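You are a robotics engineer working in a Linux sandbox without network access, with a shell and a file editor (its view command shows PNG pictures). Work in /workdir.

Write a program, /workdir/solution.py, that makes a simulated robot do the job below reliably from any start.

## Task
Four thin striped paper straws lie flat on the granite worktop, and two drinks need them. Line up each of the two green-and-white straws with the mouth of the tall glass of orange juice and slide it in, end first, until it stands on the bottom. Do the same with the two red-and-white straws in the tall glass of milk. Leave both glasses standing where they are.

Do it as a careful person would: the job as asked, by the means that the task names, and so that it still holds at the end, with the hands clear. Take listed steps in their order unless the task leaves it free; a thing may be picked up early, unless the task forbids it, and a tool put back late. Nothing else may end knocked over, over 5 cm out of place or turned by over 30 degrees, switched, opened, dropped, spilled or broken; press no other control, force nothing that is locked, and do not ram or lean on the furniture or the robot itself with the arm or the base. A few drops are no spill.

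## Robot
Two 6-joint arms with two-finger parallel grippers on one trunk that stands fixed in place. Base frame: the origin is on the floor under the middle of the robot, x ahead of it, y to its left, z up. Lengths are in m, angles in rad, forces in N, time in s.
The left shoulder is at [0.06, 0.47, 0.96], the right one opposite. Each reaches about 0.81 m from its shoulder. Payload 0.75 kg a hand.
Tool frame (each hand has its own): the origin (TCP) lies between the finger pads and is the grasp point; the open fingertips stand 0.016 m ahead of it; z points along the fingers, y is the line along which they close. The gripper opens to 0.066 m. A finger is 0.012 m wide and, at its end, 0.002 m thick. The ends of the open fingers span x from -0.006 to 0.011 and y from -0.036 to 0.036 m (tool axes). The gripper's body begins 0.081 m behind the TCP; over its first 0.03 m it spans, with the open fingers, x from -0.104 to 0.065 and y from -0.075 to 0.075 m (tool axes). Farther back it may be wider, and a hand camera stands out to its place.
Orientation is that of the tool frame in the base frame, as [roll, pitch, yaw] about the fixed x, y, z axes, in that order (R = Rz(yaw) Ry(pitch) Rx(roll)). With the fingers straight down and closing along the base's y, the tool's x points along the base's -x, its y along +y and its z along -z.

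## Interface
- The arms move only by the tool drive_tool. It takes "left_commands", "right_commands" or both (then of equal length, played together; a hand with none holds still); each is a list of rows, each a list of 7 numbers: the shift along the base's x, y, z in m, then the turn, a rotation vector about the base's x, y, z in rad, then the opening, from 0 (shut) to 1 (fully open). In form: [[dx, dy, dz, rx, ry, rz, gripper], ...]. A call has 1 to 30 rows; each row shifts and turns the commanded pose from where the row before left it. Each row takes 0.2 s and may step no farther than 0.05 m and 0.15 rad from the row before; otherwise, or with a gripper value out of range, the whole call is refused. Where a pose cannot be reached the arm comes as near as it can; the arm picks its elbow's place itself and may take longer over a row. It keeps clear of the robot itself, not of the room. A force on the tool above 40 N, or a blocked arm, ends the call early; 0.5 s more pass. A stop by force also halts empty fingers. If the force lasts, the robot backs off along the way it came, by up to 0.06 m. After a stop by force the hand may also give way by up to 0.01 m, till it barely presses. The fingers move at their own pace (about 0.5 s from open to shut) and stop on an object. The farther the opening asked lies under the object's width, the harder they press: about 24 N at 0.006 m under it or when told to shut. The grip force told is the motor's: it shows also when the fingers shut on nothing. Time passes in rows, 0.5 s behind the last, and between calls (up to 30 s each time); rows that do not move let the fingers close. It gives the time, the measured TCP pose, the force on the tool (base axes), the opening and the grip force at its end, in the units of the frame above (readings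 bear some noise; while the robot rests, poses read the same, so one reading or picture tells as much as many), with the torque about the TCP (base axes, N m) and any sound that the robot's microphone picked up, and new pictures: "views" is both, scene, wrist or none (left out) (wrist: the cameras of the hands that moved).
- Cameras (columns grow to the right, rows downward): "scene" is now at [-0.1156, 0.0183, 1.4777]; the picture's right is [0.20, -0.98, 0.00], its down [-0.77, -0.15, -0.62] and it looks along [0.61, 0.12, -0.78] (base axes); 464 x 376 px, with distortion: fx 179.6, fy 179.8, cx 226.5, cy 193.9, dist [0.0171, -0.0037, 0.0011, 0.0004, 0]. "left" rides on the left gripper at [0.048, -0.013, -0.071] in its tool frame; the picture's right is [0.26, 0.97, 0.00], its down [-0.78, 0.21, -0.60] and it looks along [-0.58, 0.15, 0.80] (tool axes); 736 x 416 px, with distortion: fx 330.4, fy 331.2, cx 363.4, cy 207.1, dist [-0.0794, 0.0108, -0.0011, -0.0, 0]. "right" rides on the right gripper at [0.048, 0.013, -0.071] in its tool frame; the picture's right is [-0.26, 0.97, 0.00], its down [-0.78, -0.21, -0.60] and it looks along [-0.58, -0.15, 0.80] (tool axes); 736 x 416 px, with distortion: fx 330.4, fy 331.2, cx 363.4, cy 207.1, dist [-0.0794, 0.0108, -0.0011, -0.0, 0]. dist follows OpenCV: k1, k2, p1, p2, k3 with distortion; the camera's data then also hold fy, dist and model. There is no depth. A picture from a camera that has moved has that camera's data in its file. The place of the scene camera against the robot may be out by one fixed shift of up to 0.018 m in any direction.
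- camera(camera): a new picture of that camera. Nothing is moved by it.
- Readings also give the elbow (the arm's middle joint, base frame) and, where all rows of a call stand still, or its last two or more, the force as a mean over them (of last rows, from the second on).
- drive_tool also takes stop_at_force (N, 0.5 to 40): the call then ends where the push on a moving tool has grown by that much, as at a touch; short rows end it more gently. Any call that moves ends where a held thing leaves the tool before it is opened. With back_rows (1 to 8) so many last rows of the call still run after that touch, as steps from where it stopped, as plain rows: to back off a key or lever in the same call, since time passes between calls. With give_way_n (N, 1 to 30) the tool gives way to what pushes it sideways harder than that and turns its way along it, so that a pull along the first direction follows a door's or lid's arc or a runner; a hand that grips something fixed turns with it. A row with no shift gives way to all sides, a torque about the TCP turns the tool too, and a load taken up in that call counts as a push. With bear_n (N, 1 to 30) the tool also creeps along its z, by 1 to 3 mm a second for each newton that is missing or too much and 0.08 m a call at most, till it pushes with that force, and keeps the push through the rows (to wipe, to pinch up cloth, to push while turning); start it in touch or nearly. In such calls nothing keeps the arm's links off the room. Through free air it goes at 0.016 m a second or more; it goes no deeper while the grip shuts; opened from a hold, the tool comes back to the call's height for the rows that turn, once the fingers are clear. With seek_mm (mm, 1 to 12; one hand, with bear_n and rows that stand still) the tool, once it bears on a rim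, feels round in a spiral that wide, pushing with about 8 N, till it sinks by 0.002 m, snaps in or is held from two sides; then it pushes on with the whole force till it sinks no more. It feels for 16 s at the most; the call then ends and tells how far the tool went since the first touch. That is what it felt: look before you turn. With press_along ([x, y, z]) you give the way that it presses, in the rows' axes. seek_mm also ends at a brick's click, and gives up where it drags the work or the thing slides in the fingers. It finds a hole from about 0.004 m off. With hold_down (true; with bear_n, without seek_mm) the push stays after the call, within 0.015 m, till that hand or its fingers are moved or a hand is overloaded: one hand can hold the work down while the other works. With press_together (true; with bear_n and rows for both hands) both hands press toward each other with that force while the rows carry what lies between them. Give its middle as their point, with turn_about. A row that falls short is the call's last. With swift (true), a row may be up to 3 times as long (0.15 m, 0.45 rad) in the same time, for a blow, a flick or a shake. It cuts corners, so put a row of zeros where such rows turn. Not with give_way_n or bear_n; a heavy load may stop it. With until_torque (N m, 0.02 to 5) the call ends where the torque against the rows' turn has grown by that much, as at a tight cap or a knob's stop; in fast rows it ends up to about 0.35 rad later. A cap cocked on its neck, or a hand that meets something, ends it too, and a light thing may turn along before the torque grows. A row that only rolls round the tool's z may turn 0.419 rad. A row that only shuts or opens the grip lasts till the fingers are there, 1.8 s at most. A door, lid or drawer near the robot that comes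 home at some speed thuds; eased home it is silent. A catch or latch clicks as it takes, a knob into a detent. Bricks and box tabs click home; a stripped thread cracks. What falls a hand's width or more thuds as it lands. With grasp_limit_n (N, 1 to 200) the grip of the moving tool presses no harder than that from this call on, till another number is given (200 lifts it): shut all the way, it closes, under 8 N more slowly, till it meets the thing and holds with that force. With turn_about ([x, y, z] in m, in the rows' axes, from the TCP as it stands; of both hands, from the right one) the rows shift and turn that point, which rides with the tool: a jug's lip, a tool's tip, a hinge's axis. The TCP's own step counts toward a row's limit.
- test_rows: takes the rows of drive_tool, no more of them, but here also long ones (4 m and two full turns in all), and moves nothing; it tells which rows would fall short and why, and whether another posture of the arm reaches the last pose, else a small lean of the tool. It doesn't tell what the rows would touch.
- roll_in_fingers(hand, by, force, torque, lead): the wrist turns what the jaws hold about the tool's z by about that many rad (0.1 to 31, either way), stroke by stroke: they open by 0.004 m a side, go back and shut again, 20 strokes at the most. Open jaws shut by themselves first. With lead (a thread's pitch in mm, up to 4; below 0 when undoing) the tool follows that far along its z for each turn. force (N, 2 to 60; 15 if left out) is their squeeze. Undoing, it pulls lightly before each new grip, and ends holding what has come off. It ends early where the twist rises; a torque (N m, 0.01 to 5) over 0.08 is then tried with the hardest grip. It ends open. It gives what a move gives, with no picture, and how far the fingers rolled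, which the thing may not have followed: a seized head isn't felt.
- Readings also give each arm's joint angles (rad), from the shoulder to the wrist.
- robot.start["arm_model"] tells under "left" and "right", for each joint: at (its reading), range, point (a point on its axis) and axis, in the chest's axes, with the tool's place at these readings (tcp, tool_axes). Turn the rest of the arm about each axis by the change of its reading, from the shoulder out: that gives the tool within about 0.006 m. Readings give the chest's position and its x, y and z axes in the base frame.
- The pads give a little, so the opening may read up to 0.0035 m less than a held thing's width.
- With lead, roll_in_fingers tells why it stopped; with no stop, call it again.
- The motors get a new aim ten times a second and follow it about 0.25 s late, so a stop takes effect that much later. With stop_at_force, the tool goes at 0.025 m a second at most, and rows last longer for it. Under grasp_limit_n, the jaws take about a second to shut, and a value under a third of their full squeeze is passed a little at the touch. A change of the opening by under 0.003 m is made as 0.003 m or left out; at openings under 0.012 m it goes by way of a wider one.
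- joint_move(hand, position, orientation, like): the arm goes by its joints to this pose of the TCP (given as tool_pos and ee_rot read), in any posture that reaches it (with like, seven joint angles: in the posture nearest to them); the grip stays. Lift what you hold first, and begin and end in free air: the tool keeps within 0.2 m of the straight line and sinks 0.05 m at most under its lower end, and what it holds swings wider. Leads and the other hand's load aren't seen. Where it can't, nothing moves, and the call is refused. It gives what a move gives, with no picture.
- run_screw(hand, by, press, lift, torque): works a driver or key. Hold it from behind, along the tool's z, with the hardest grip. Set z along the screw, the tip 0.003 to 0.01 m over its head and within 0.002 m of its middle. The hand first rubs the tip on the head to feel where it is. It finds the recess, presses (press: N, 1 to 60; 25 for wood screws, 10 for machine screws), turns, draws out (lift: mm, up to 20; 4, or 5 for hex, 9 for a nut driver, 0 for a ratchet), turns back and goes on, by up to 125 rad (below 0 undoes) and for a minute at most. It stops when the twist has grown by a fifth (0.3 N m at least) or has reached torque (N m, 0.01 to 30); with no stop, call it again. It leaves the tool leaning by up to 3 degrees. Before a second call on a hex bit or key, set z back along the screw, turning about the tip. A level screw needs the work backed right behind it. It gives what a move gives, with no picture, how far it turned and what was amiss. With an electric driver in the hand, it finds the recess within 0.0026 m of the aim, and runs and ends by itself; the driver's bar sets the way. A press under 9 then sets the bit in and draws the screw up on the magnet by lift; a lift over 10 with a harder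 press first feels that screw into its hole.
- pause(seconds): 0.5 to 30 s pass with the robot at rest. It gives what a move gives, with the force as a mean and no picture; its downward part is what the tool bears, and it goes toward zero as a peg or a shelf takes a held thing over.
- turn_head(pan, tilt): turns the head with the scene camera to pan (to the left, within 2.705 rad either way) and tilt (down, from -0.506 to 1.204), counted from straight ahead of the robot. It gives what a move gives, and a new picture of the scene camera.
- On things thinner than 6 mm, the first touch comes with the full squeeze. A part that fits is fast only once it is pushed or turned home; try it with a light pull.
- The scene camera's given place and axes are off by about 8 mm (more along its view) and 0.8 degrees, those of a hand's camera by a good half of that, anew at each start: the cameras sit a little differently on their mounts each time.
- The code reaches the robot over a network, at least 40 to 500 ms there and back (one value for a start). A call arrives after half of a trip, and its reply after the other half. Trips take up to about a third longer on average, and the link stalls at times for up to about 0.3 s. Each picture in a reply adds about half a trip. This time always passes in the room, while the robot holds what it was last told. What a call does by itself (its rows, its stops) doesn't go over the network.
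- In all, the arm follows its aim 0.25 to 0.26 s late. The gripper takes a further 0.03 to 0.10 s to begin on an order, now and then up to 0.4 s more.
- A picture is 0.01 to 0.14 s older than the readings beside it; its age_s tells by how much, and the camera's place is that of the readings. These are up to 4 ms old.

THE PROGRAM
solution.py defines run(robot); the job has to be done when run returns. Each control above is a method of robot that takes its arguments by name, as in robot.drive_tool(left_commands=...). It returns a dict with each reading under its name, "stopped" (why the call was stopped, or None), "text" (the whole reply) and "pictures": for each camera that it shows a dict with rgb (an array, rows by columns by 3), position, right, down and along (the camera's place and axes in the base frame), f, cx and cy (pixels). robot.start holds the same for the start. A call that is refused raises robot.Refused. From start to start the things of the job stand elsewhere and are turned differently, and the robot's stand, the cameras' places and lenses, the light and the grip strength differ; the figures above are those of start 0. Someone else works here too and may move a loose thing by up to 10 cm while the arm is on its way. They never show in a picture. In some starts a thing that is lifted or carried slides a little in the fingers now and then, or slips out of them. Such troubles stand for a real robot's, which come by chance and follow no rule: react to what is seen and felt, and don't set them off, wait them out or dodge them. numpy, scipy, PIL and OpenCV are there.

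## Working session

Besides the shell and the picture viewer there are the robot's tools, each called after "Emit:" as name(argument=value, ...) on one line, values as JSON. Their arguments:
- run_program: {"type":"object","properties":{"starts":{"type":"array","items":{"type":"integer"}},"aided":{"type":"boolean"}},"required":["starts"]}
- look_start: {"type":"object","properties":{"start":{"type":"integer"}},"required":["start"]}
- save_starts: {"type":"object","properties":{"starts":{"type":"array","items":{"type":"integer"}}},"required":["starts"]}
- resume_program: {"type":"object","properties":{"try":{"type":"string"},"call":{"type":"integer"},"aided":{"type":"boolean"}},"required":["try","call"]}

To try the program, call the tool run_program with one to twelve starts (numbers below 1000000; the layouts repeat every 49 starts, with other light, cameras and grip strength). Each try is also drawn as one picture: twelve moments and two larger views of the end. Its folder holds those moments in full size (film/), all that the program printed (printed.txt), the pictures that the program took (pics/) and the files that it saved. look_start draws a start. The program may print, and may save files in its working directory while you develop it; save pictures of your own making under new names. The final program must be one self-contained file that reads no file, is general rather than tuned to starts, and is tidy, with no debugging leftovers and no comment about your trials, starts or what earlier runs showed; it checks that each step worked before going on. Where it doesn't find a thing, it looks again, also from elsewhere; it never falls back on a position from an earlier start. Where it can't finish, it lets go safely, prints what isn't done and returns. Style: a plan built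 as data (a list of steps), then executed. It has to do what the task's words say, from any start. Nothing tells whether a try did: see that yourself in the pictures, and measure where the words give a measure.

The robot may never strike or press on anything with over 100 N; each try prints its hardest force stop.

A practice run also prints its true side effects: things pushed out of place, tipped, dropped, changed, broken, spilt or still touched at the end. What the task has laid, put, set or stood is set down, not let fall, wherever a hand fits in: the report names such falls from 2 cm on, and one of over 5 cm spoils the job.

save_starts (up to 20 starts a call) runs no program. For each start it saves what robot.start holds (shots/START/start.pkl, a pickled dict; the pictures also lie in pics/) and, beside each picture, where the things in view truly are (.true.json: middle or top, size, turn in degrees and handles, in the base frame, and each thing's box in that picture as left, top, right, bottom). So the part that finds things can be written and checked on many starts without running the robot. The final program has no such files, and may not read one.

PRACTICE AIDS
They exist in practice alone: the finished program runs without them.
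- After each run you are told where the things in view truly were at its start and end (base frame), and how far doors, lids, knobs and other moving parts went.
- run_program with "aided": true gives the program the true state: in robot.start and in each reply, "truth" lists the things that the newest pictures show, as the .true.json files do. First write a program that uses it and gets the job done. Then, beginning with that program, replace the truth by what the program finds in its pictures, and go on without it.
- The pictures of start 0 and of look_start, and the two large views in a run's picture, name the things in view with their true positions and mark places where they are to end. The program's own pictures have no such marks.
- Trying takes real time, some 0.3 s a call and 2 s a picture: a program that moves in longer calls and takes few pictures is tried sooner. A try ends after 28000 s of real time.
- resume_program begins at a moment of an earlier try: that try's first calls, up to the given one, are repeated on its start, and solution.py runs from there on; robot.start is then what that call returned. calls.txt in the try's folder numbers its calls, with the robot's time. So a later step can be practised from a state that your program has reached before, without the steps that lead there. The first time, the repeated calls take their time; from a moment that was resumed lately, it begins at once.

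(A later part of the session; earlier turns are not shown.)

```bash
cd /workdir; ls; wc -l src/*.py; cat src/f_job.py
```

```text
__pycache__
build.sh
dev
dump.py
lay.py
mont.py
pics
runs
shots
solution.py
src
start0
  140 src/a_geometry.py
   74 src/b_arm.py
  255 src/c_views.py
  211 src/d_find.py
  295 src/e_plan.py
  460 src/f_job.py
 1435 total


# ---------------------------------------------------------------- doing the job

# Joint readings of the left arm; the right one mirrors them.
PARK = np.array([0.19, -0.52, 1.57, 0.0, 2.05, 0.19])
SURVEY = np.array([[-0.40, -0.37, 1.50, 0, 1.96, -0.35], [-0.82, 0.29, 0.81, 0, 1.89, 0.10],
                   [-0.74, 0.35, 0.65, 0, 1.74, -1.70], [-0.27, -0.17, 1.36, 0, 1.31, 2.70],
                   [-0.70, 0.39, 0.63, 0, 1.27, 2.40]])
# A firm grip flattens a paper straw, and a force limit acts too late on so thin a thing.
# So the fingers are sent to just under its width, again and again till they press lightly.
NEAR_OPENING = 0.012
PINCH_WIDTHS = [0.0056, 0.0055] + [0.0054] * 6 + [0.0053] * 6 + [0.0052] * 4
HOLDING_FORCE, FAINT_FORCE = 0.9, 0.4
ATTEMPTS = 7


def mirrored(joints, arm):
    side = SIDE[arm.hand]
    return joints * [side, 1, 1, side, 1, side]


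def glass_outline(mouth, radius=GLASS_RADIUS):
    ring = radius * heading(np.arange(6) * np.pi / 3)
    return np.concatenate([mouth + ring, mouth + ring[::2] + (BOTTOM + 0.02 - RIM) * UP])


class Job:
    """The steps of the plan, and the moves and looks that they are made of."""

    def __init__(self, robot):
        self.robot = robot
        self.arms = [Arm(hand, robot.start) for hand in SIDE]
        self.scene = Scene(self.arms)
        self.worker, self.watcher = self.arms
        self.load_colour = None
        self.way = None
        self.trail = []  # the poses passed on the way down into a glass
        self.used_eyes = []  # where the present stage has looked from
        self.swings = itertools.cycle([0.0, 0.2, -0.2])
        self.counted = dict.fromkeys(DRINKS, 0)

    # -- moves

    def send(self, arm, poses, opening=None):
        """Command these tool poses (as the arm reads them), one after the other."""
        arm.asked_opening = arm.asked_opening if opening is None else opening
        grip = float(min(arm.asked_opening / FULL_OPENING, 1.0))
        rows = []
        for (start, start_axes), (position, axes) in zip([arm.sent, *poses], poses):
            shift, spin = position - start, turn_between(start_axes, axes)
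            count = int(max(np.linalg.norm(shift) / 0.04, np.linalg.norm(spin) / 0.13)) + 1
            rows += [(np.r_[shift, spin] / count).tolist() + [grip]] * count
        for first in range(0, len(rows), 30):
            part = rows[first:first + 30]
            try:
                reply = self.robot.drive_tool(**{arm.hand + "_commands": part})
            except self.robot.Refused as refusal:
                raise Trouble("a move was refused: %s" % refusal) from refusal
            for each in self.arms:
                each.update(reply)
            if reply["stopped"] or "out of reach" in reply["text"]:
                arm.sent = arm.read
                raise Trouble("the %s arm stopped: %s" % (arm.hand, reply["stopped"] or "out of reach"))
            for row in part:
                arm.sent = arm.sent[0] + row[:3], turn(row[3:6]) @ arm.sent[1]

    def grip(self, arm, opening):
        self.send(arm, [arm.sent], opening)

    def sweep(self, arm, nodes, opening=None):
        """Move evenly through these joint readings."""
        poses, last = [], inverse(arm.hand, *arm.sent)
        for node in nodes:
            positions, axes, _, _ = forward(arm.hand, along([last, node], 41))
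            length = np.linalg.norm(np.diff(positions, axis=0), axis=1).max() * 40
            angle = np.linalg.norm(turn_between(axes[:-1], axes[1:]), axis=1).max() * 40
            count = int(max(length / 0.039, angle / 0.128, np.abs(node - last).max() / 0.2)) + 1
            poses += zip(*forward(arm.hand, along([last, node], count + 1)[1:])[:2])
            last = node
        self.send(arm, poses, opening)

    def travel(self, arm, joints, opening=None):
        """Go to these true joint angles by a free way."""
        arm.asked_opening = arm.asked_opening if opening is None else opening
        self.sweep(arm, self.scene.route(arm, joints) - arm.errors[:6])

    def park(self, arm):
        joints = mirrored(PARK, arm) + arm.errors[:6]
        if np.abs(arm.joints - joints).max() > 0.2:
            self.travel(arm, joints, FULL_OPENING if arm.load is None else None)

    def nudge(self, arm, position, axes):
        """Move the command by what the tool lacks to this true pose, which makes up for its sag."""
        wanted = forward(arm.hand, arm.solve(position, axes) - arm.errors[:6])
        lead = np.clip(arm.sent[0] - arm.read[0], -0.03, 0.03)
        twist = np.clip(turn_between(arm.read[1], arm.sent[1]), -0.08, 0.08)
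        self.send(arm, [(wanted[0] + lead, turn(twist) @ wanted[1])])

    def settle(self, arm, position, axes, tries=3):
        """Nudge until the fingertips, or the free end of a held straw, are where they belong."""
        point = GRIP if arm.load is None else arm.load[1]
        for _ in range(tries):
            now, now_axes = arm.pose()
            miss = position + axes @ point - now - now_axes @ point
            if np.hypot(*miss[:2]) < 0.002 and abs(miss[2]) < 0.008:
                break
            self.nudge(arm, position, axes)

    def rise(self, arm, height):
        position, axes = arm.pose()
        self.nudge(arm, position + height * UP, axes)

    def feel_down(self, arm, position, axes):
        """Lower the tool till it bears on something or is past this pose; take the load off again.

        Gives the height over the pose at which it stopped.
        """
        free_lag = arm.read[0][2] - arm.sent[0][2]
        for _ in range(16):
            height = arm.pose()[0][2] - position[2]
            self.nudge(arm, position + (height - 0.004) * UP, axes)
            height = arm.pose()[0][2] - position[2]
            pressed = arm.read[0][2] - arm.sent[0][2] - free_lag
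            if pressed > (0.003 if height < 0.005 else 0.009) or height < -0.005:
                self.send(arm, [(arm.sent[0] + (max(pressed, 0) + 0.001) * UP, arm.sent[1])])
                return height
            free_lag += min(pressed, 0)
        raise Trouble("the %s hand does not come down" % arm.hand)

    def lower_to_top(self, arm, position, axes):
        self.settle(arm, position + 0.012 * approach(axes), axes)
        if self.feel_down(arm, position, axes) > 0.01:
            raise Trouble("the fingers met something over the worktop")

    def close_on_straw(self, arm):
        for width in PINCH_WIDTHS:
            self.grip(arm, width)
            if arm.squeeze > HOLDING_FORCE and arm.opening < 2 * STRAW_RADIUS:
                return
            self.grip(arm, NEAR_OPENING)
        raise Trouble("the fingers missed the straw")

    # -- looks

    def picture(self, arm):
        picture = self.robot.camera(camera=arm.hand)["pictures"][arm.hand]
        view = View(arm, picture, self.scene.other(arm))
        if self.scene.worktop:
            self.scene.worktop.add(view)
        return view

    def look_at(self, arm, points, other_poses=()):
        """A picture of these points, from a place that this stage has not used yet."""
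        self.travel(arm, self.scene.viewpoint(arm, points, other_poses, self.used_eyes), FULL_OPENING)
        view = self.picture(arm)
        self.used_eyes = self.used_eyes[-2:] + [view.eye]
        return view

    def look_around(self):
        """Pictures of the whole worktop from both hands, from other places each time."""
        views, shift = [], next(self.swings) * np.array([1, -0.3, 0, 0, 0, -1])
        for arm in self.arms:
            self.park(self.scene.other(arm))
            for joints in SURVEY + shift:
                self.travel(arm, mirrored(joints, arm) + arm.errors[:6], FULL_OPENING)
                views.append(self.picture(arm))
        return views

    def note_lying(self, views, colour):
        """Bring the list of lying straws up to date with these views."""
        straws = []
        for straw in self.scene.lying[colour]:
            refined = refine_lying(views, colour, straw)
            if refined is not None or straw_shown(views, colour, straw)[1] < 0.25:
                straws.append(straw if refined is None else refined)
        self.scene.lying[colour] = []
        for straw in straws + find_lying(views, colour):
            if not any(same_straw(straw, known) for known in self.scene.lying[colour]):
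                self.scene.lying[colour].append(straw)

    def note_glass(self, views, drink):
        """Bring a glass's place up to date; gives how far it has shifted, or None if it is not seen."""
        mouth = find_glass(views, drink, self.scene.glasses[drink])
        if mouth is None:
            return None
        shift, self.scene.glasses[drink] = mouth - self.scene.glasses[drink], mouth
        self.scene.standing[drink] = [ends + shift for ends in self.scene.standing[drink]]
        return shift

    def note_standing(self, views, colour):
        drink, most = DRINKS[colour], 2 - len(self.scene.lying[colour])
        straws = find_standing(views, colour, self.scene.glasses[drink], most)
        self.counted[colour] = len(straws)
        # Straws that were put in but are not seen now are still kept clear of.
        unseen = self.scene.standing[drink] if len(straws) < most else []
        self.scene.standing[drink] = straws + unseen[:2]

    def held_straw(self):
        position, axes = self.worker.pose()
        return position + self.worker.load @ axes.T

    def find_load(self, seen, above=0.0):
        """The straw in the worker's fingers, by the watcher's view and the worker's own, or None."""
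        views = [seen, self.picture(self.worker)]
        return find_held(views, self.load_colour, self.worker.pose(), self.worker.load, above)

    def measure_load(self, seen):
        """Bring the straw's place in the fingers up to date; gives how far it has shifted."""
        load = self.find_load(seen, OVER_DRINK)
        if load is None:
            raise Trouble("the straw is not seen in the fingers")
        shift, self.worker.load = np.abs(load - self.worker.load).max(), load
        return shift

    def holds_straw(self):
        """Tell by the squeeze or, where that is too faint, by a look."""
        arm = self.worker
        if arm.load is not None and arm.squeeze < FAINT_FORCE:
            arm.load = self.find_load(self.look_at(self.watcher, along(self.held_straw(), 9)))
        return arm.load is not None

    def sight_straw(self, grasp, position, axes, straw):
        """Correct a grasp's pose, and the straw's ends, by a picture from close over them."""
        view = self.picture(grasp.arm)
        seen = refine_lying([view], self.load_colour, straw)
        if seen is None or distance_to_segment(along(seen, 9)[1:-1], straw).max() > 0.008:
            self.note_lying([view], self.load_colour)
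            raise Trouble("the straw is not where it was")
        swing = about(2, np.cross(unit(straw[1] - straw[0]), unit(seen[1] - seen[0]))[2])
        return seen[0] + swing @ (position - straw[0]), swing @ axes, seen

    # -- steps

    def unfold(self):
        for arm in self.arms:
            park = mirrored(PARK, arm)
            self.sweep(arm, [np.r_[arm.joints[0], park[1:5], arm.joints[5]], park], FULL_OPENING)

    def survey(self):
        self.scene.worktop = None
        views = self.look_around()
        self.scene.worktop = Worktop(self.arms, views)
        glasses = {drink: find_glass(views, drink) for drink in DRINKS.values()}
        if any(mouth is None for mouth in glasses.values()):
            raise Trouble("a glass was not found")
        self.scene.glasses = glasses
        self.scene.lying = {colour: find_lying(views, colour) for colour in DRINKS}

    def inspect_glass(self, colour):
        if self.worker.load is not None:
            return
        mouth = self.scene.glasses[DRINKS[colour]]
        points = np.r_[glass_outline(mouth), glass_outline(mouth + 0.06 * UP, 0.05)[:6]]
        views = [self.look_at(arm, points) for arm in self.arms]
        self.note_glass(views, DRINKS[colour])
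        self.note_standing(views, colour)

    def take_stock(self, colour):
        """Search for a straw that is neither lying, nor held, nor standing where it was seen."""
        def missing():
            return 2 - len(self.scene.lying[colour]) - self.counted[colour] - (self.worker.load is not None)

        if missing() > 0 and self.worker.load is None:
            self.inspect_glass(colour)
            if missing() > 0:
                views = self.look_around()
                for each, drink in DRINKS.items():
                    self.note_glass(views, drink)
                    self.note_lying(views, each)

    def pick_up(self, colour):
        if self.worker.load is not None:
            return
        scene, straws = self.scene, self.scene.lying[colour]
        if not straws:
            raise Trouble("no %s straw was found on the worktop" % colour)
        self.withdraw()
        grasp = scene.best_grasp(straws, DRINKS[colour], self.arms)
        if grasp is not None:
            self.pinch(grasp, colour)
            return
        grasps = [grasp for arm in self.arms for straw in straws
                  for grasp in scene.grasps(arm, straw, (0.03, 0.06, 0.09))]
        if not grasps:
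            raise Trouble("no %s straw is within reach" % colour)
        self.pinch(min(grasps, key=lambda grasp: grasp.cost), colour)
        self.lay_down()
        raise Trouble("the straw first had to be laid within better reach")

    def pinch(self, grasp, colour):
        arm, scene = grasp.arm, self.scene
        self.worker, self.watcher, self.load_colour = arm, scene.other(arm), colour
        (position, axes), straw = grasp.pose, grasp.straw
        scene.failed_pinches.append(position)
        self.travel(arm, arm.solve(position + HOVER * approach(axes), axes), LOOK_OPENING)
        for height, opening in ((HOVER, LOOK_OPENING), (0.025, PINCH_OPENING)):
            arm.asked_opening = opening
            self.settle(arm, position + height * approach(axes), axes, 2)
            position, axes, straw = self.sight_straw(grasp, position, axes, straw)
        self.lower_to_top(arm, position, axes)
        self.grip(arm, NEAR_OPENING)
        if abs(axes[2, 1]) > 0.1:
            self.feel_down(arm, position, axes)  # Closing has lifted the lower one of leaning fingers.
        self.close_on_straw(arm)
        arm.load = grasp.load
        scene.lying[colour] = [each for each in scene.lying[colour] if each is not grasp.straw]
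        self.rise(arm, HOVER + 0.02)
        if not self.holds_straw():
            raise Trouble("the straw did not come up with the fingers")
        scene.failed_pinches.pop()

    def lay_down(self):
        arm, colour = self.worker, self.load_colour
        self.park(self.watcher)
        position, axes = self.scene.resting_place(arm, arm.load, DRINKS[colour])
        self.travel(arm, arm.solve(position + HOVER * UP, axes))
        self.settle(arm, position + 0.03 * UP, axes)
        self.lower_to_top(arm, position, axes)
        self.scene.lying[colour].append(position + arm.load @ axes.T)
        self.grip(arm, LOOK_OPENING)
        arm.load = None
        self.rise(arm, HOVER + 0.02)
        self.note_lying([self.picture(arm)], colour)

    def line_up(self, colour):
        arm, scene, drink = self.worker, self.scene, DRINKS[colour]
        self.park(self.watcher)
        way = self.way = scene.insertion(arm, arm.load, drink)
        if way is None:
            self.lay_down()
            raise Trouble("the straw does not go in as it was held")
        self.travel(arm, arm.solve(*way.pose(arm.load, 0.0)))
        self.settle(arm, *way.pose(arm.load, 0.0))
        points = np.r_[glass_outline(scene.glasses[drink]), along(self.held_straw(), 7)[2:],
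                       way.feet[1] + np.outer([0.08, 0.11, 0.14], unit(way.leans[1]))]
        ahead = [arm.solve(*way.pose(arm.load, 1.0)), arm.solve(*way.retreat(arm.load))]
        seen = self.look_at(self.watcher, points, ahead)
        shift, slip = self.note_glass([seen], drink), self.measure_load(seen)
        if shift is None:
            self.note_glass([self.look_at(self.watcher, glass_outline(scene.glasses[drink], 0.12))], drink)
        if shift is None or np.linalg.norm(shift) > 0.01:
            raise Trouble("the glass of %s is not where it was" % drink)
        if slip > 0.02:
            raise Trouble("the straw has shifted in the fingers")
        way.feet += shift
        self.settle(arm, *way.pose(arm.load, 0.0))

    def descend(self, shares):
        for share in shares:
            self.trail.append(self.worker.pose())
            self.settle(self.worker, *self.way.pose(self.worker.load, share), 2)

    def foot_in_glass(self, drink):
        return np.linalg.norm((self.held_straw()[1] - self.scene.glasses[drink])[:2]) < BORE_RADIUS + 0.002

    def enter(self, colour):
        self.descend((0.1, 0.25))
        seen = self.picture(self.watcher)
        shift, slip = self.note_glass([seen], DRINKS[colour]), self.measure_load(seen)
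        if slip > 0.02 or (shift is not None and np.linalg.norm(shift) > 0.01):
            raise Trouble("the straw or the glass has shifted")
        if not self.foot_in_glass(DRINKS[colour]):
            raise Trouble("the straw has missed the mouth")

    def slide_down(self, colour):
        arm = self.worker
        self.descend((0.45, 0.65, 0.82, 0.93))
        self.feel_down(arm, *self.way.pose(arm.load, 1.0))
        self.measure_load(self.picture(self.watcher))
        if self.held_straw()[1, 2] > BOTTOM + 0.008:
            raise Trouble("the straw stopped short of the bottom")

    def let_go(self, colour):
        arm = self.worker
        self.scene.standing[DRINKS[colour]].append(self.held_straw()[::-1])
        position, axes = arm.pose()
        self.send(arm, [arm.sent] * 3, RELEASE_OPENING)
        arm.load, self.trail = None, []
        self.nudge(arm, position + self.way.withdrawal, axes)
        self.grip(arm, FULL_OPENING)

    def check_standing(self, colour, count):
        self.note_standing([self.picture(arm) for arm in self.arms], colour)
        if self.counted[colour] < count:
            raise Trouble("the straw is not seen standing in the glass")

    def withdraw(self):
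        for arm in (self.worker, self.watcher):
            self.park(arm)

    # -- after trouble

    def recover(self):
        """Bring the working hand back into free air, and find out whether it has its straw."""
        arm = self.worker
        while self.trail:
            self.settle(arm, *self.trail.pop(), 1 if self.trail else 3)
        if arm.pose()[0][2] < TOP + HOVER:
            if arm.load is None:
                self.grip(arm, PINCH_OPENING)
            self.rise(arm, HOVER + 0.02)
        self.holds_straw()

    def give_up(self):
        if self.worker.load is not None:
            self.lay_down()

    def attempt(self, name, action, *arguments):
        """Do one step; tells whether it worked."""
        try:
            getattr(self, action)(*arguments)
        except Trouble as trouble:
            print("%s: %s" % (name, trouble))
            return False
        return True

    def carry_out(self, stage):
        """Do a stage's steps, from the first one again after trouble; tells whether it is done."""
        self.used_eyes = []
        for _ in range(ATTEMPTS):
            for step in stage.steps:
                if not self.attempt(stage.name, *step):
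                    break
                if step is stage.steps[-1] or (stage.count and self.counted[stage.colour] >= stage.count):
                    return True
            self.attempt(stage.name, "recover")
        self.attempt(stage.name, "give_up")
        return False


@dataclass
class Stage:
    """Steps to be done in order; they end early once `count` straws of `colour` stand in their glass."""
    name: str
    steps: list
    colour: str = None
    count: int = 0


def build_plan():
    def straw_steps(colour, count):
        actions = ("take_stock", "pick_up", "line_up", "enter", "slide_down", "let_go")
        return [(action, colour) for action in actions] + [("check_standing", colour, count)]

    plan = [Stage("raise the hands", [("unfold",)]), Stage("survey the worktop", [("survey",)])]
    plan += [Stage("stand %s straw %d in the %s" % (colour, count, drink),
                   straw_steps(colour, count), colour, count)
             for colour, drink in DRINKS.items() for count in (1, 2)]
    plan += [Stage("see both %s straws in the %s" % (colour, drink),
                   [("inspect_glass", colour)] + straw_steps(colour, 2), colour, 2)
             for colour, drink in DRINKS.items()]
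    return plan + [Stage("take the hands clear", [("withdraw",)])]


def run(robot):
    job = Job(robot)
    for stage in build_plan():
        if (stage.count and not job.scene.glasses) or not job.carry_out(stage):
            print("not done:", stage.name)
```

```bash
cd /workdir; cat src/a_geometry.py src/b_arm.py; cat build.sh dev/hook.py
```

```text
"""Stand the green straws in the orange juice and the red straws in the milk.

The hand cameras first map the worktop; the grain of the granite ties their
pictures together and shows how far each joint reads off.  Each straw is then
pinched near one end, measured in the fingers, lined up with the mouth of its
glass, slid down until it meets the bottom, and let go.
"""
import copy
import itertools
from dataclasses import dataclass

import cv2
import numpy as np
from scipy.spatial.transform import Rotation

# Sizes of the things (m).  Heights are over the floor.
TOP = 0.900
STRAW_LENGTH, STRAW_RADIUS, STRIPE_PITCH = 0.197, 0.003, 0.00888
GLASS_RADIUS, RIM_RADIUS, BORE_RADIUS = 0.033, 0.031, 0.029
BOTTOM, LEVEL, OVER_DRINK, RIM = TOP + 0.014, TOP + 0.060, TOP + 0.070, TOP + 0.150
CLUTTER_HEIGHT = 0.07
DRINKS = {"green": "juice", "red": "milk"}

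UP = np.array([0.0, 0.0, 1.0])
DOWN = np.diag([-1.0, 1.0, -1.0])


class Trouble(Exception):
    """A step did not work out; the text says how."""


# ---------------------------------------------------------------- geometry

def unit(v):
    return v / np.maximum(np.linalg.norm(v, axis=-1, keepdims=True), 1e-12)


def turn(vector):
    """Rotation matrices for rotation vectors."""
    vector = np.asarray(vector, float)
    return Rotation.from_rotvec(vector.reshape(-1, 3)).as_matrix().reshape(vector.shape + (3,))


def turn_between(start, end):
    """Rotation vector that takes the axes `start` to the axes `end`."""
    return Rotation.from_matrix(end @ np.swapaxes(start, -1, -2)).as_rotvec()


def about(axis, angle):
    """Rotation matrices about the x (0), y (1) or z (2) axis."""
    angle = np.asarray(angle, float)
    i, j = (axis + 1) % 3, (axis + 2) % 3
    matrix = np.zeros(angle.shape + (3, 3))
    matrix[..., axis, axis] = 1
    matrix[..., i, i] = matrix[..., j, j] = np.cos(angle)
    matrix[..., j, i] = np.sin(angle)
    matrix[..., i, j] = -np.sin(angle)
    return matrix


def heading(angle):
    """Level unit vectors."""
    return np.stack([np.cos(angle), np.sin(angle), np.zeros_like(angle)], -1)


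def along(ends, count):
    """Evenly spaced points from ends[0] to ends[1]."""
    return np.linspace(ends[0], ends[1], count)


def distance_to_segment(points, ends):
    span = ends[1] - ends[0]
    share = np.clip((points - ends[0]) @ span / (span @ span), 0, 1)
    return np.linalg.norm(points - ends[0] - share[..., None] * span, axis=-1)


# ---------------------------------------------------------------- the arms' build

SIDE = {"left": 1, "right": -1}
SHOULDER = {hand: np.array([0.06, 0.47 * side, 0.96]) for hand, side in SIDE.items()}
UPPER_ARM, FOREARM, HAND_LENGTH = np.array([0.0595, 0.0, 0.3]), 0.3, 0.2
FULL_OPENING, FINGERTIP = 0.066, 0.016
GRIP = np.array([0.002, 0.0, FINGERTIP - STRAW_RADIUS])  # a pinched straw passes through here
# Joint ranges, kept off the stops, the stretched elbow and the straight wrist.
JOINT_LOW = np.array([-2.9, -1.7, 0.42, -2.9, 0.30, -2.9])
JOINT_HIGH = np.array([2.9, 1.17, 2.9, 2.9, 2.13, 2.9])


def forward(hand, joints):
    """TCP position, tool axes, elbow and wrist for joint angles (..., 6)."""
    q = np.moveaxis(np.asarray(joints, float), -1, 0)
    axes = about(2, q[0]) @ about(1, q[1])
    elbow = SHOULDER[hand] + axes @ UPPER_ARM
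    axes = axes @ about(1, q[2])
    wrist = elbow + FOREARM * axes[..., 2]
    axes = axes @ about(2, q[3]) @ about(1, q[4]) @ about(2, q[5])
    return wrist + HAND_LENGTH * axes[..., 2], axes, elbow, wrist


def inverse(hand, position, axes):
    """Joint angles (elbow up, wrist bent forward) for tool poses."""
    x, y, z = np.moveaxis(position - HAND_LENGTH * axes[..., 2] - SHOULDER[hand], -1, 0)
    upper, crank = np.linalg.norm(UPPER_ARM), np.arctan2(UPPER_ARM[0], UPPER_ARM[2])
    cosine = (x * x + y * y + z * z - upper ** 2 - FOREARM ** 2) / (2 * upper * FOREARM)
    bend = np.arccos(np.clip(cosine, -1, 1))
    swing = np.arctan2(y, x)
    lift = np.arctan2(np.hypot(x, y), z) - crank - np.arctan2(
        FOREARM * np.sin(bend), upper + FOREARM * np.cos(bend))
    rest = np.swapaxes(about(2, swing) @ about(1, lift + bend + crank), -1, -2) @ axes
    return np.stack([swing, lift, bend + crank, np.arctan2(rest[..., 1, 2], rest[..., 0, 2]),
                     np.arccos(np.clip(rest[..., 2, 2], -1, 1)),
                     np.arctan2(rest[..., 2, 1], -rest[..., 2, 0])], -1)


def within_range(joints):
    return np.all((joints > JOINT_LOW) & (joints < JOINT_HIGH), axis=-1)


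def hand_balls(opening):
    """Balls (x, y, z, radius in the tool frame) that enclose fingers, gripper and cameras."""
    balls = [(0.052, 0, -0.082, 0.026), (-0.085, 0, -0.11, 0.036), (-0.045, 0, -0.12, 0.03),
             (0, 0, -0.14, 0.04), (0, 0, -0.18, 0.04), (0, 0, -0.21, 0.04)]
    finger = [(0.002, 0.001, 0.009, 0.008), (0.002, 0.005, -0.008, 0.013), (0, 0.009, -0.028, 0.02),
              (-0.012, 0.013, -0.052, 0.02), (0.012, 0.013, -0.052, 0.02),
              (-0.015, 0.016, -0.072, 0.022), (0.015, 0.016, -0.072, 0.022)]
    for side in (-1, 1):
        balls += [(x, side * (opening / 2 + y), z, radius) for x, y, z, radius in finger]
        balls += [(x, side * y, -0.098, 0.024) for x in (-0.015, 0.015) for y in (0.02, 0.055)]
    return np.array(balls)


def behind_finger(eye, rays, opening):
    """Which rays from the hand's camera (both in the tool frame) meet a finger."""
    hidden = np.zeros(rays.shape[:-1], bool)
    for depth in np.arange(0.01, 0.125, 0.003):
        x, y, z = np.moveaxis(eye + depth * rays, -1, 0)
        back, out = FINGERTIP + 0.002 - z, np.abs(y) - opening / 2
        hidden |= ((back > 0) & (np.abs(x - 0.002) < 0.009 + 0.27 * back)
                   & (out > 0.05 * back - 0.002) & (out < 0.006 + 0.4 * back))
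    return hidden


class Arm:
    """One arm with its camera, and what is known of the errors of their readings."""

    # Spread of the errors: six joint zeros, camera shift and turn, shoulder shift.
    ERROR_SPREAD = np.array([0.02, 0.02, 0.02, 0.05, 0.05, 0.07] + [0.004] * 3 + [0.008] * 3
                            + [0.002] * 3)

    def __init__(self, hand, start):
        self.hand = hand
        self.errors = np.zeros(15)
        self.update(start)
        self.sent = self.read
        self.asked_opening = self.opening
        position, axes = self.read
        eye, eye_axes = camera_pose(start["pictures"][hand])
        self.mount = (eye - position) @ axes, axes.T @ eye_axes
        self.lens = Lens(start["pictures"][hand])
        self.load = None

    def update(self, reply):
        self.read = (np.array(reply[self.hand + "_tool_pos"], float),
                     Rotation.from_euler("xyz", reply[self.hand + "_ee_rot"]).as_matrix())
        self.opening, self.squeeze = reply[self.hand + "_opening"], reply[self.hand + "_grasp_force"]

    @property
    def joints(self):
        """True joint angles now."""
        return inverse(self.hand, *self.read) + self.errors[:6]

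    def pose(self, joints=None):
        """True tool pose, now or at these true joint angles."""
        position, axes, _, _ = forward(self.hand, self.joints if joints is None else joints)
        return position + self.errors[12:], axes

    def solve(self, position, axes):
        """True joint angles for true tool poses."""
        return inverse(self.hand, position - self.errors[12:], axes)

    def reaches(self, joints):
        return within_range(joints - self.errors[:6])

    def true_mount(self, errors=None):
        errors = self.errors if errors is None else errors
        return self.mount[0] + errors[6:9], turn(errors[9:12]) @ self.mount[1]

    def camera(self, read_joints, errors=None):
        """True camera pose at these joint readings."""
        errors = self.errors if errors is None else errors
        position, axes, _, _ = forward(self.hand, read_joints + errors[:6])
        eye, eye_axes = self.true_mount(errors)
        return position + axes @ eye + errors[12:], axes @ eye_axes

    def finger_mask(self, opening):
        """Which of the lens's coarse rays the fingers hide."""
        eye, eye_axes = self.true_mount()
        rays = self.lens.rays @ eye_axes.T
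        hidden = behind_finger(eye, rays, opening)
        if self.load is not None:
            # A pinched straw shows between the fingertips, however narrow the gap.
            x, y, _ = np.moveaxis(eye + rays * (GRIP[2] - eye[2]) / rays[..., 2:], -1, 0)
            hidden &= ~((rays[..., 2] > 0) & (x > -0.02) & (np.abs(y) < 0.008))
        return hidden

    def balls(self, joints, opening):
        """Centres and radii of balls that enclose the hand and the arm."""
        position, axes, elbow, wrist = forward(self.hand, joints)
        hand = hand_balls(opening)
        centres = position[..., None, :] + hand[:, :3] @ np.swapaxes(axes, -1, -2)
        links = [elbow + share * (wrist - elbow) for share in np.arange(0, 1, 0.15)]
        links += [elbow + share * (SHOULDER[self.hand] - elbow) for share in (0.2, 0.4)]
        return (np.concatenate([centres, np.stack(links, -2)], -2) + self.errors[12:],
                np.r_[hand[:, 3], [0.045] * len(links)])
#!/bin/sh
cd /workdir; cat src/*.py > solution.py; [ "$1" = final ] || cat dev/hook.py >> solution.py; python -m py_compile solution.py && wc -l solution.py


# ======== development hook ========
import pickle as _pk, traceback as _tb, time as _tm
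_LOG=open('dev.txt','w');_EV=[];_ST={'t':0,'truth':None,'n':0}
def _w(*a):
    with np.printoptions(precision=4,suppress=True,linewidth=250): print('%6.1f'%_ST['t'],*a,file=_LOG,flush=True)
class _Robot:
    def __init__(s,r): s._r=r;s.start=r.start;s.Refused=r.Refused;s.keep('start',{},r.start)
    def keep(s,name,kw,rep):
        d={k:v for k,v in rep.items() if k!='pictures'};d['pictures']={c:{k:v for k,v in p.items() if k!='rgb'} for c,p in (rep.get('pictures') or {}).items()}
        _EV.append((name,kw,d));_ST['t']=rep.get('t',_ST['t']);_ST['n']=len(_EV)-1
        if rep.get('truth'): _ST['truth']=rep['truth']
        tx=rep.get('text','')
        extra=[l for l in tx.split('\n') if not l.startswith(('t:','left','right','chest','head'))]
        if name=='drive_tool' and (rep.get('stopped') or extra): _w('   REPLY',rep.get('stopped'),extra)
    def __getattr__(s,name):
        f=getattr(s._r,name)
        def g(**kw):
            rep=f(**kw);s.keep(name,kw,rep);return rep
        return g
def _wrap(owner,name,after=None,before=None):
    f=owner[name] if isinstance(owner,dict) else getattr(owner,name)
    def g(*a,**k):
        if before: before(*a,**k)
        r=f(*a,**k)
        if after: after(r,*a,**k)
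        return r
    if isinstance(owner,dict): owner[name]=g
    else: setattr(owner,name,g)
def _sent(r,job,arm,poses,*a,**k):
    p,R=arm.pose()
    _w('   #%d'%_ST['n'],arm.hand[0],'p',p,'lag',((arm.read[0]-arm.sent[0])*1e3).round(1),np.degrees(turn_between(arm.sent[1],arm.read[1])).round(1),'op %.1f/%.1f/%.1f'%(arm.asked_opening*1e3,arm.opening*1e3,arm.squeeze),'' if arm.load is None else 'foot %s'%(p+R@arm.load[1]).round(4),'q',arm.joints.round(2))
_wrap(Job,'send',_sent)
def _nudged(r,job,arm,p,R):
    pt=GRIP if arm.load is None else arm.load[1];n,A=arm.pose();_w('        miss',((n+A@pt-p-R@pt)*1e3).round(1),np.degrees(turn_between(R,A)).round(1))
_wrap(Job,'nudge',_nudged)
def _pic(v,job,arm):
    wt=job.scene.worktop;e,A=arm.camera(v.read_joints)
    _w('   #%d PIC'%_ST['n'],arm.hand,'ties',wt and sum(t[0] is v for t in wt.ties),'off',((v.eye-e)*1e3).round(1),np.degrees(turn_between(A,v.axes)).round(2));v.n=_ST['n'];_CALLS.append(('pic',_vs([v]),(),{},None))
    if wt:
        for t in _ST['truth'] or []:
            if t['name']=='paper straw' and (t['centre'][2]>.905): _w('        TRUE',t)
_wrap(Job,'picture',_pic)
for _n in [n for n in vars(Job) if n in 'survey pick_up pinch lay_down line_up enter slide_down let_go check_standing withdraw recover look_at park feel_down look_around inspect_glass give_up close_on_straw'.split()]:
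    _wrap(Job,_n,(lambda n:lambda r,*a,**k:r is not None and n=='feel_down' and _w('  touch at',r))(_n),(lambda n:lambda job,*a,**k:_w(n.upper(),[x for x in a if isinstance(x,(str,int))]))(_n))
_wrap(Job,'survey',lambda r,job:_w(job.scene.glasses,job.scene.lying,[(np.degrees(a.errors[:6]).round(1),(a.errors[6:9]*1e3).round(1)) for a in job.arms]))
_CALLS=[]
def _vs(views): return [(v.n,v.arm.hand,v.eye,v.axes,v.arm.errors) for v in views]
def _rec(n):
    def after(r,views,*a,**k):
        _CALLS.append((n,_vs(views),a,k,r));_w('  ',n,[v.n for v in views],a[0],'->',None if r is None else np.array(r).round(4).tolist())
    return after
for _n in ('find_glass','find_held','find_standing','find_lying'): _wrap(globals(),_n,_rec(_n))
_wrap(Job,'sight_straw',lambda r,job,g,p,R,s:(_w('   sight',((r[2]-s)*1e3).round(1).tolist(),'shift',((r[0]-p)*1e3).round(1)),_CALLS.append(('sight',_vs(job.scene.worktop.views[-1:]),(job.load_colour,s),{},r[2]))))
_wrap(Scene,'best_grasp',lambda g,*a,**k:_w('   grasp',g and (g.arm.hand,round(g.cost,2),g.pose[0],g.pose[1][:,2],g.load.round(4).tolist())))
_wrap(Job,'line_up',lambda r,job,*a:_w('   way cost',job.way.cost,'feet',(job.way.feet-job.scene.glasses[DRINKS[a[0]]]).round(4).tolist(),'leans',job.way.leans.round(2).tolist(),'pointing',job.way.pointing))
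_run=run;_print=print
def print(*a,**k):
    if 'file' not in k: _w('PRINT',*a)
    _print(*a,**k)
def run(robot):
    try: _run(_Robot(robot))
    except Exception: _w(_tb.format_exc());raise
    finally: _w('END cpu',_tm.process_time());_pk.dump((_EV,_CALLS),open('log.pkl','wb'))
```

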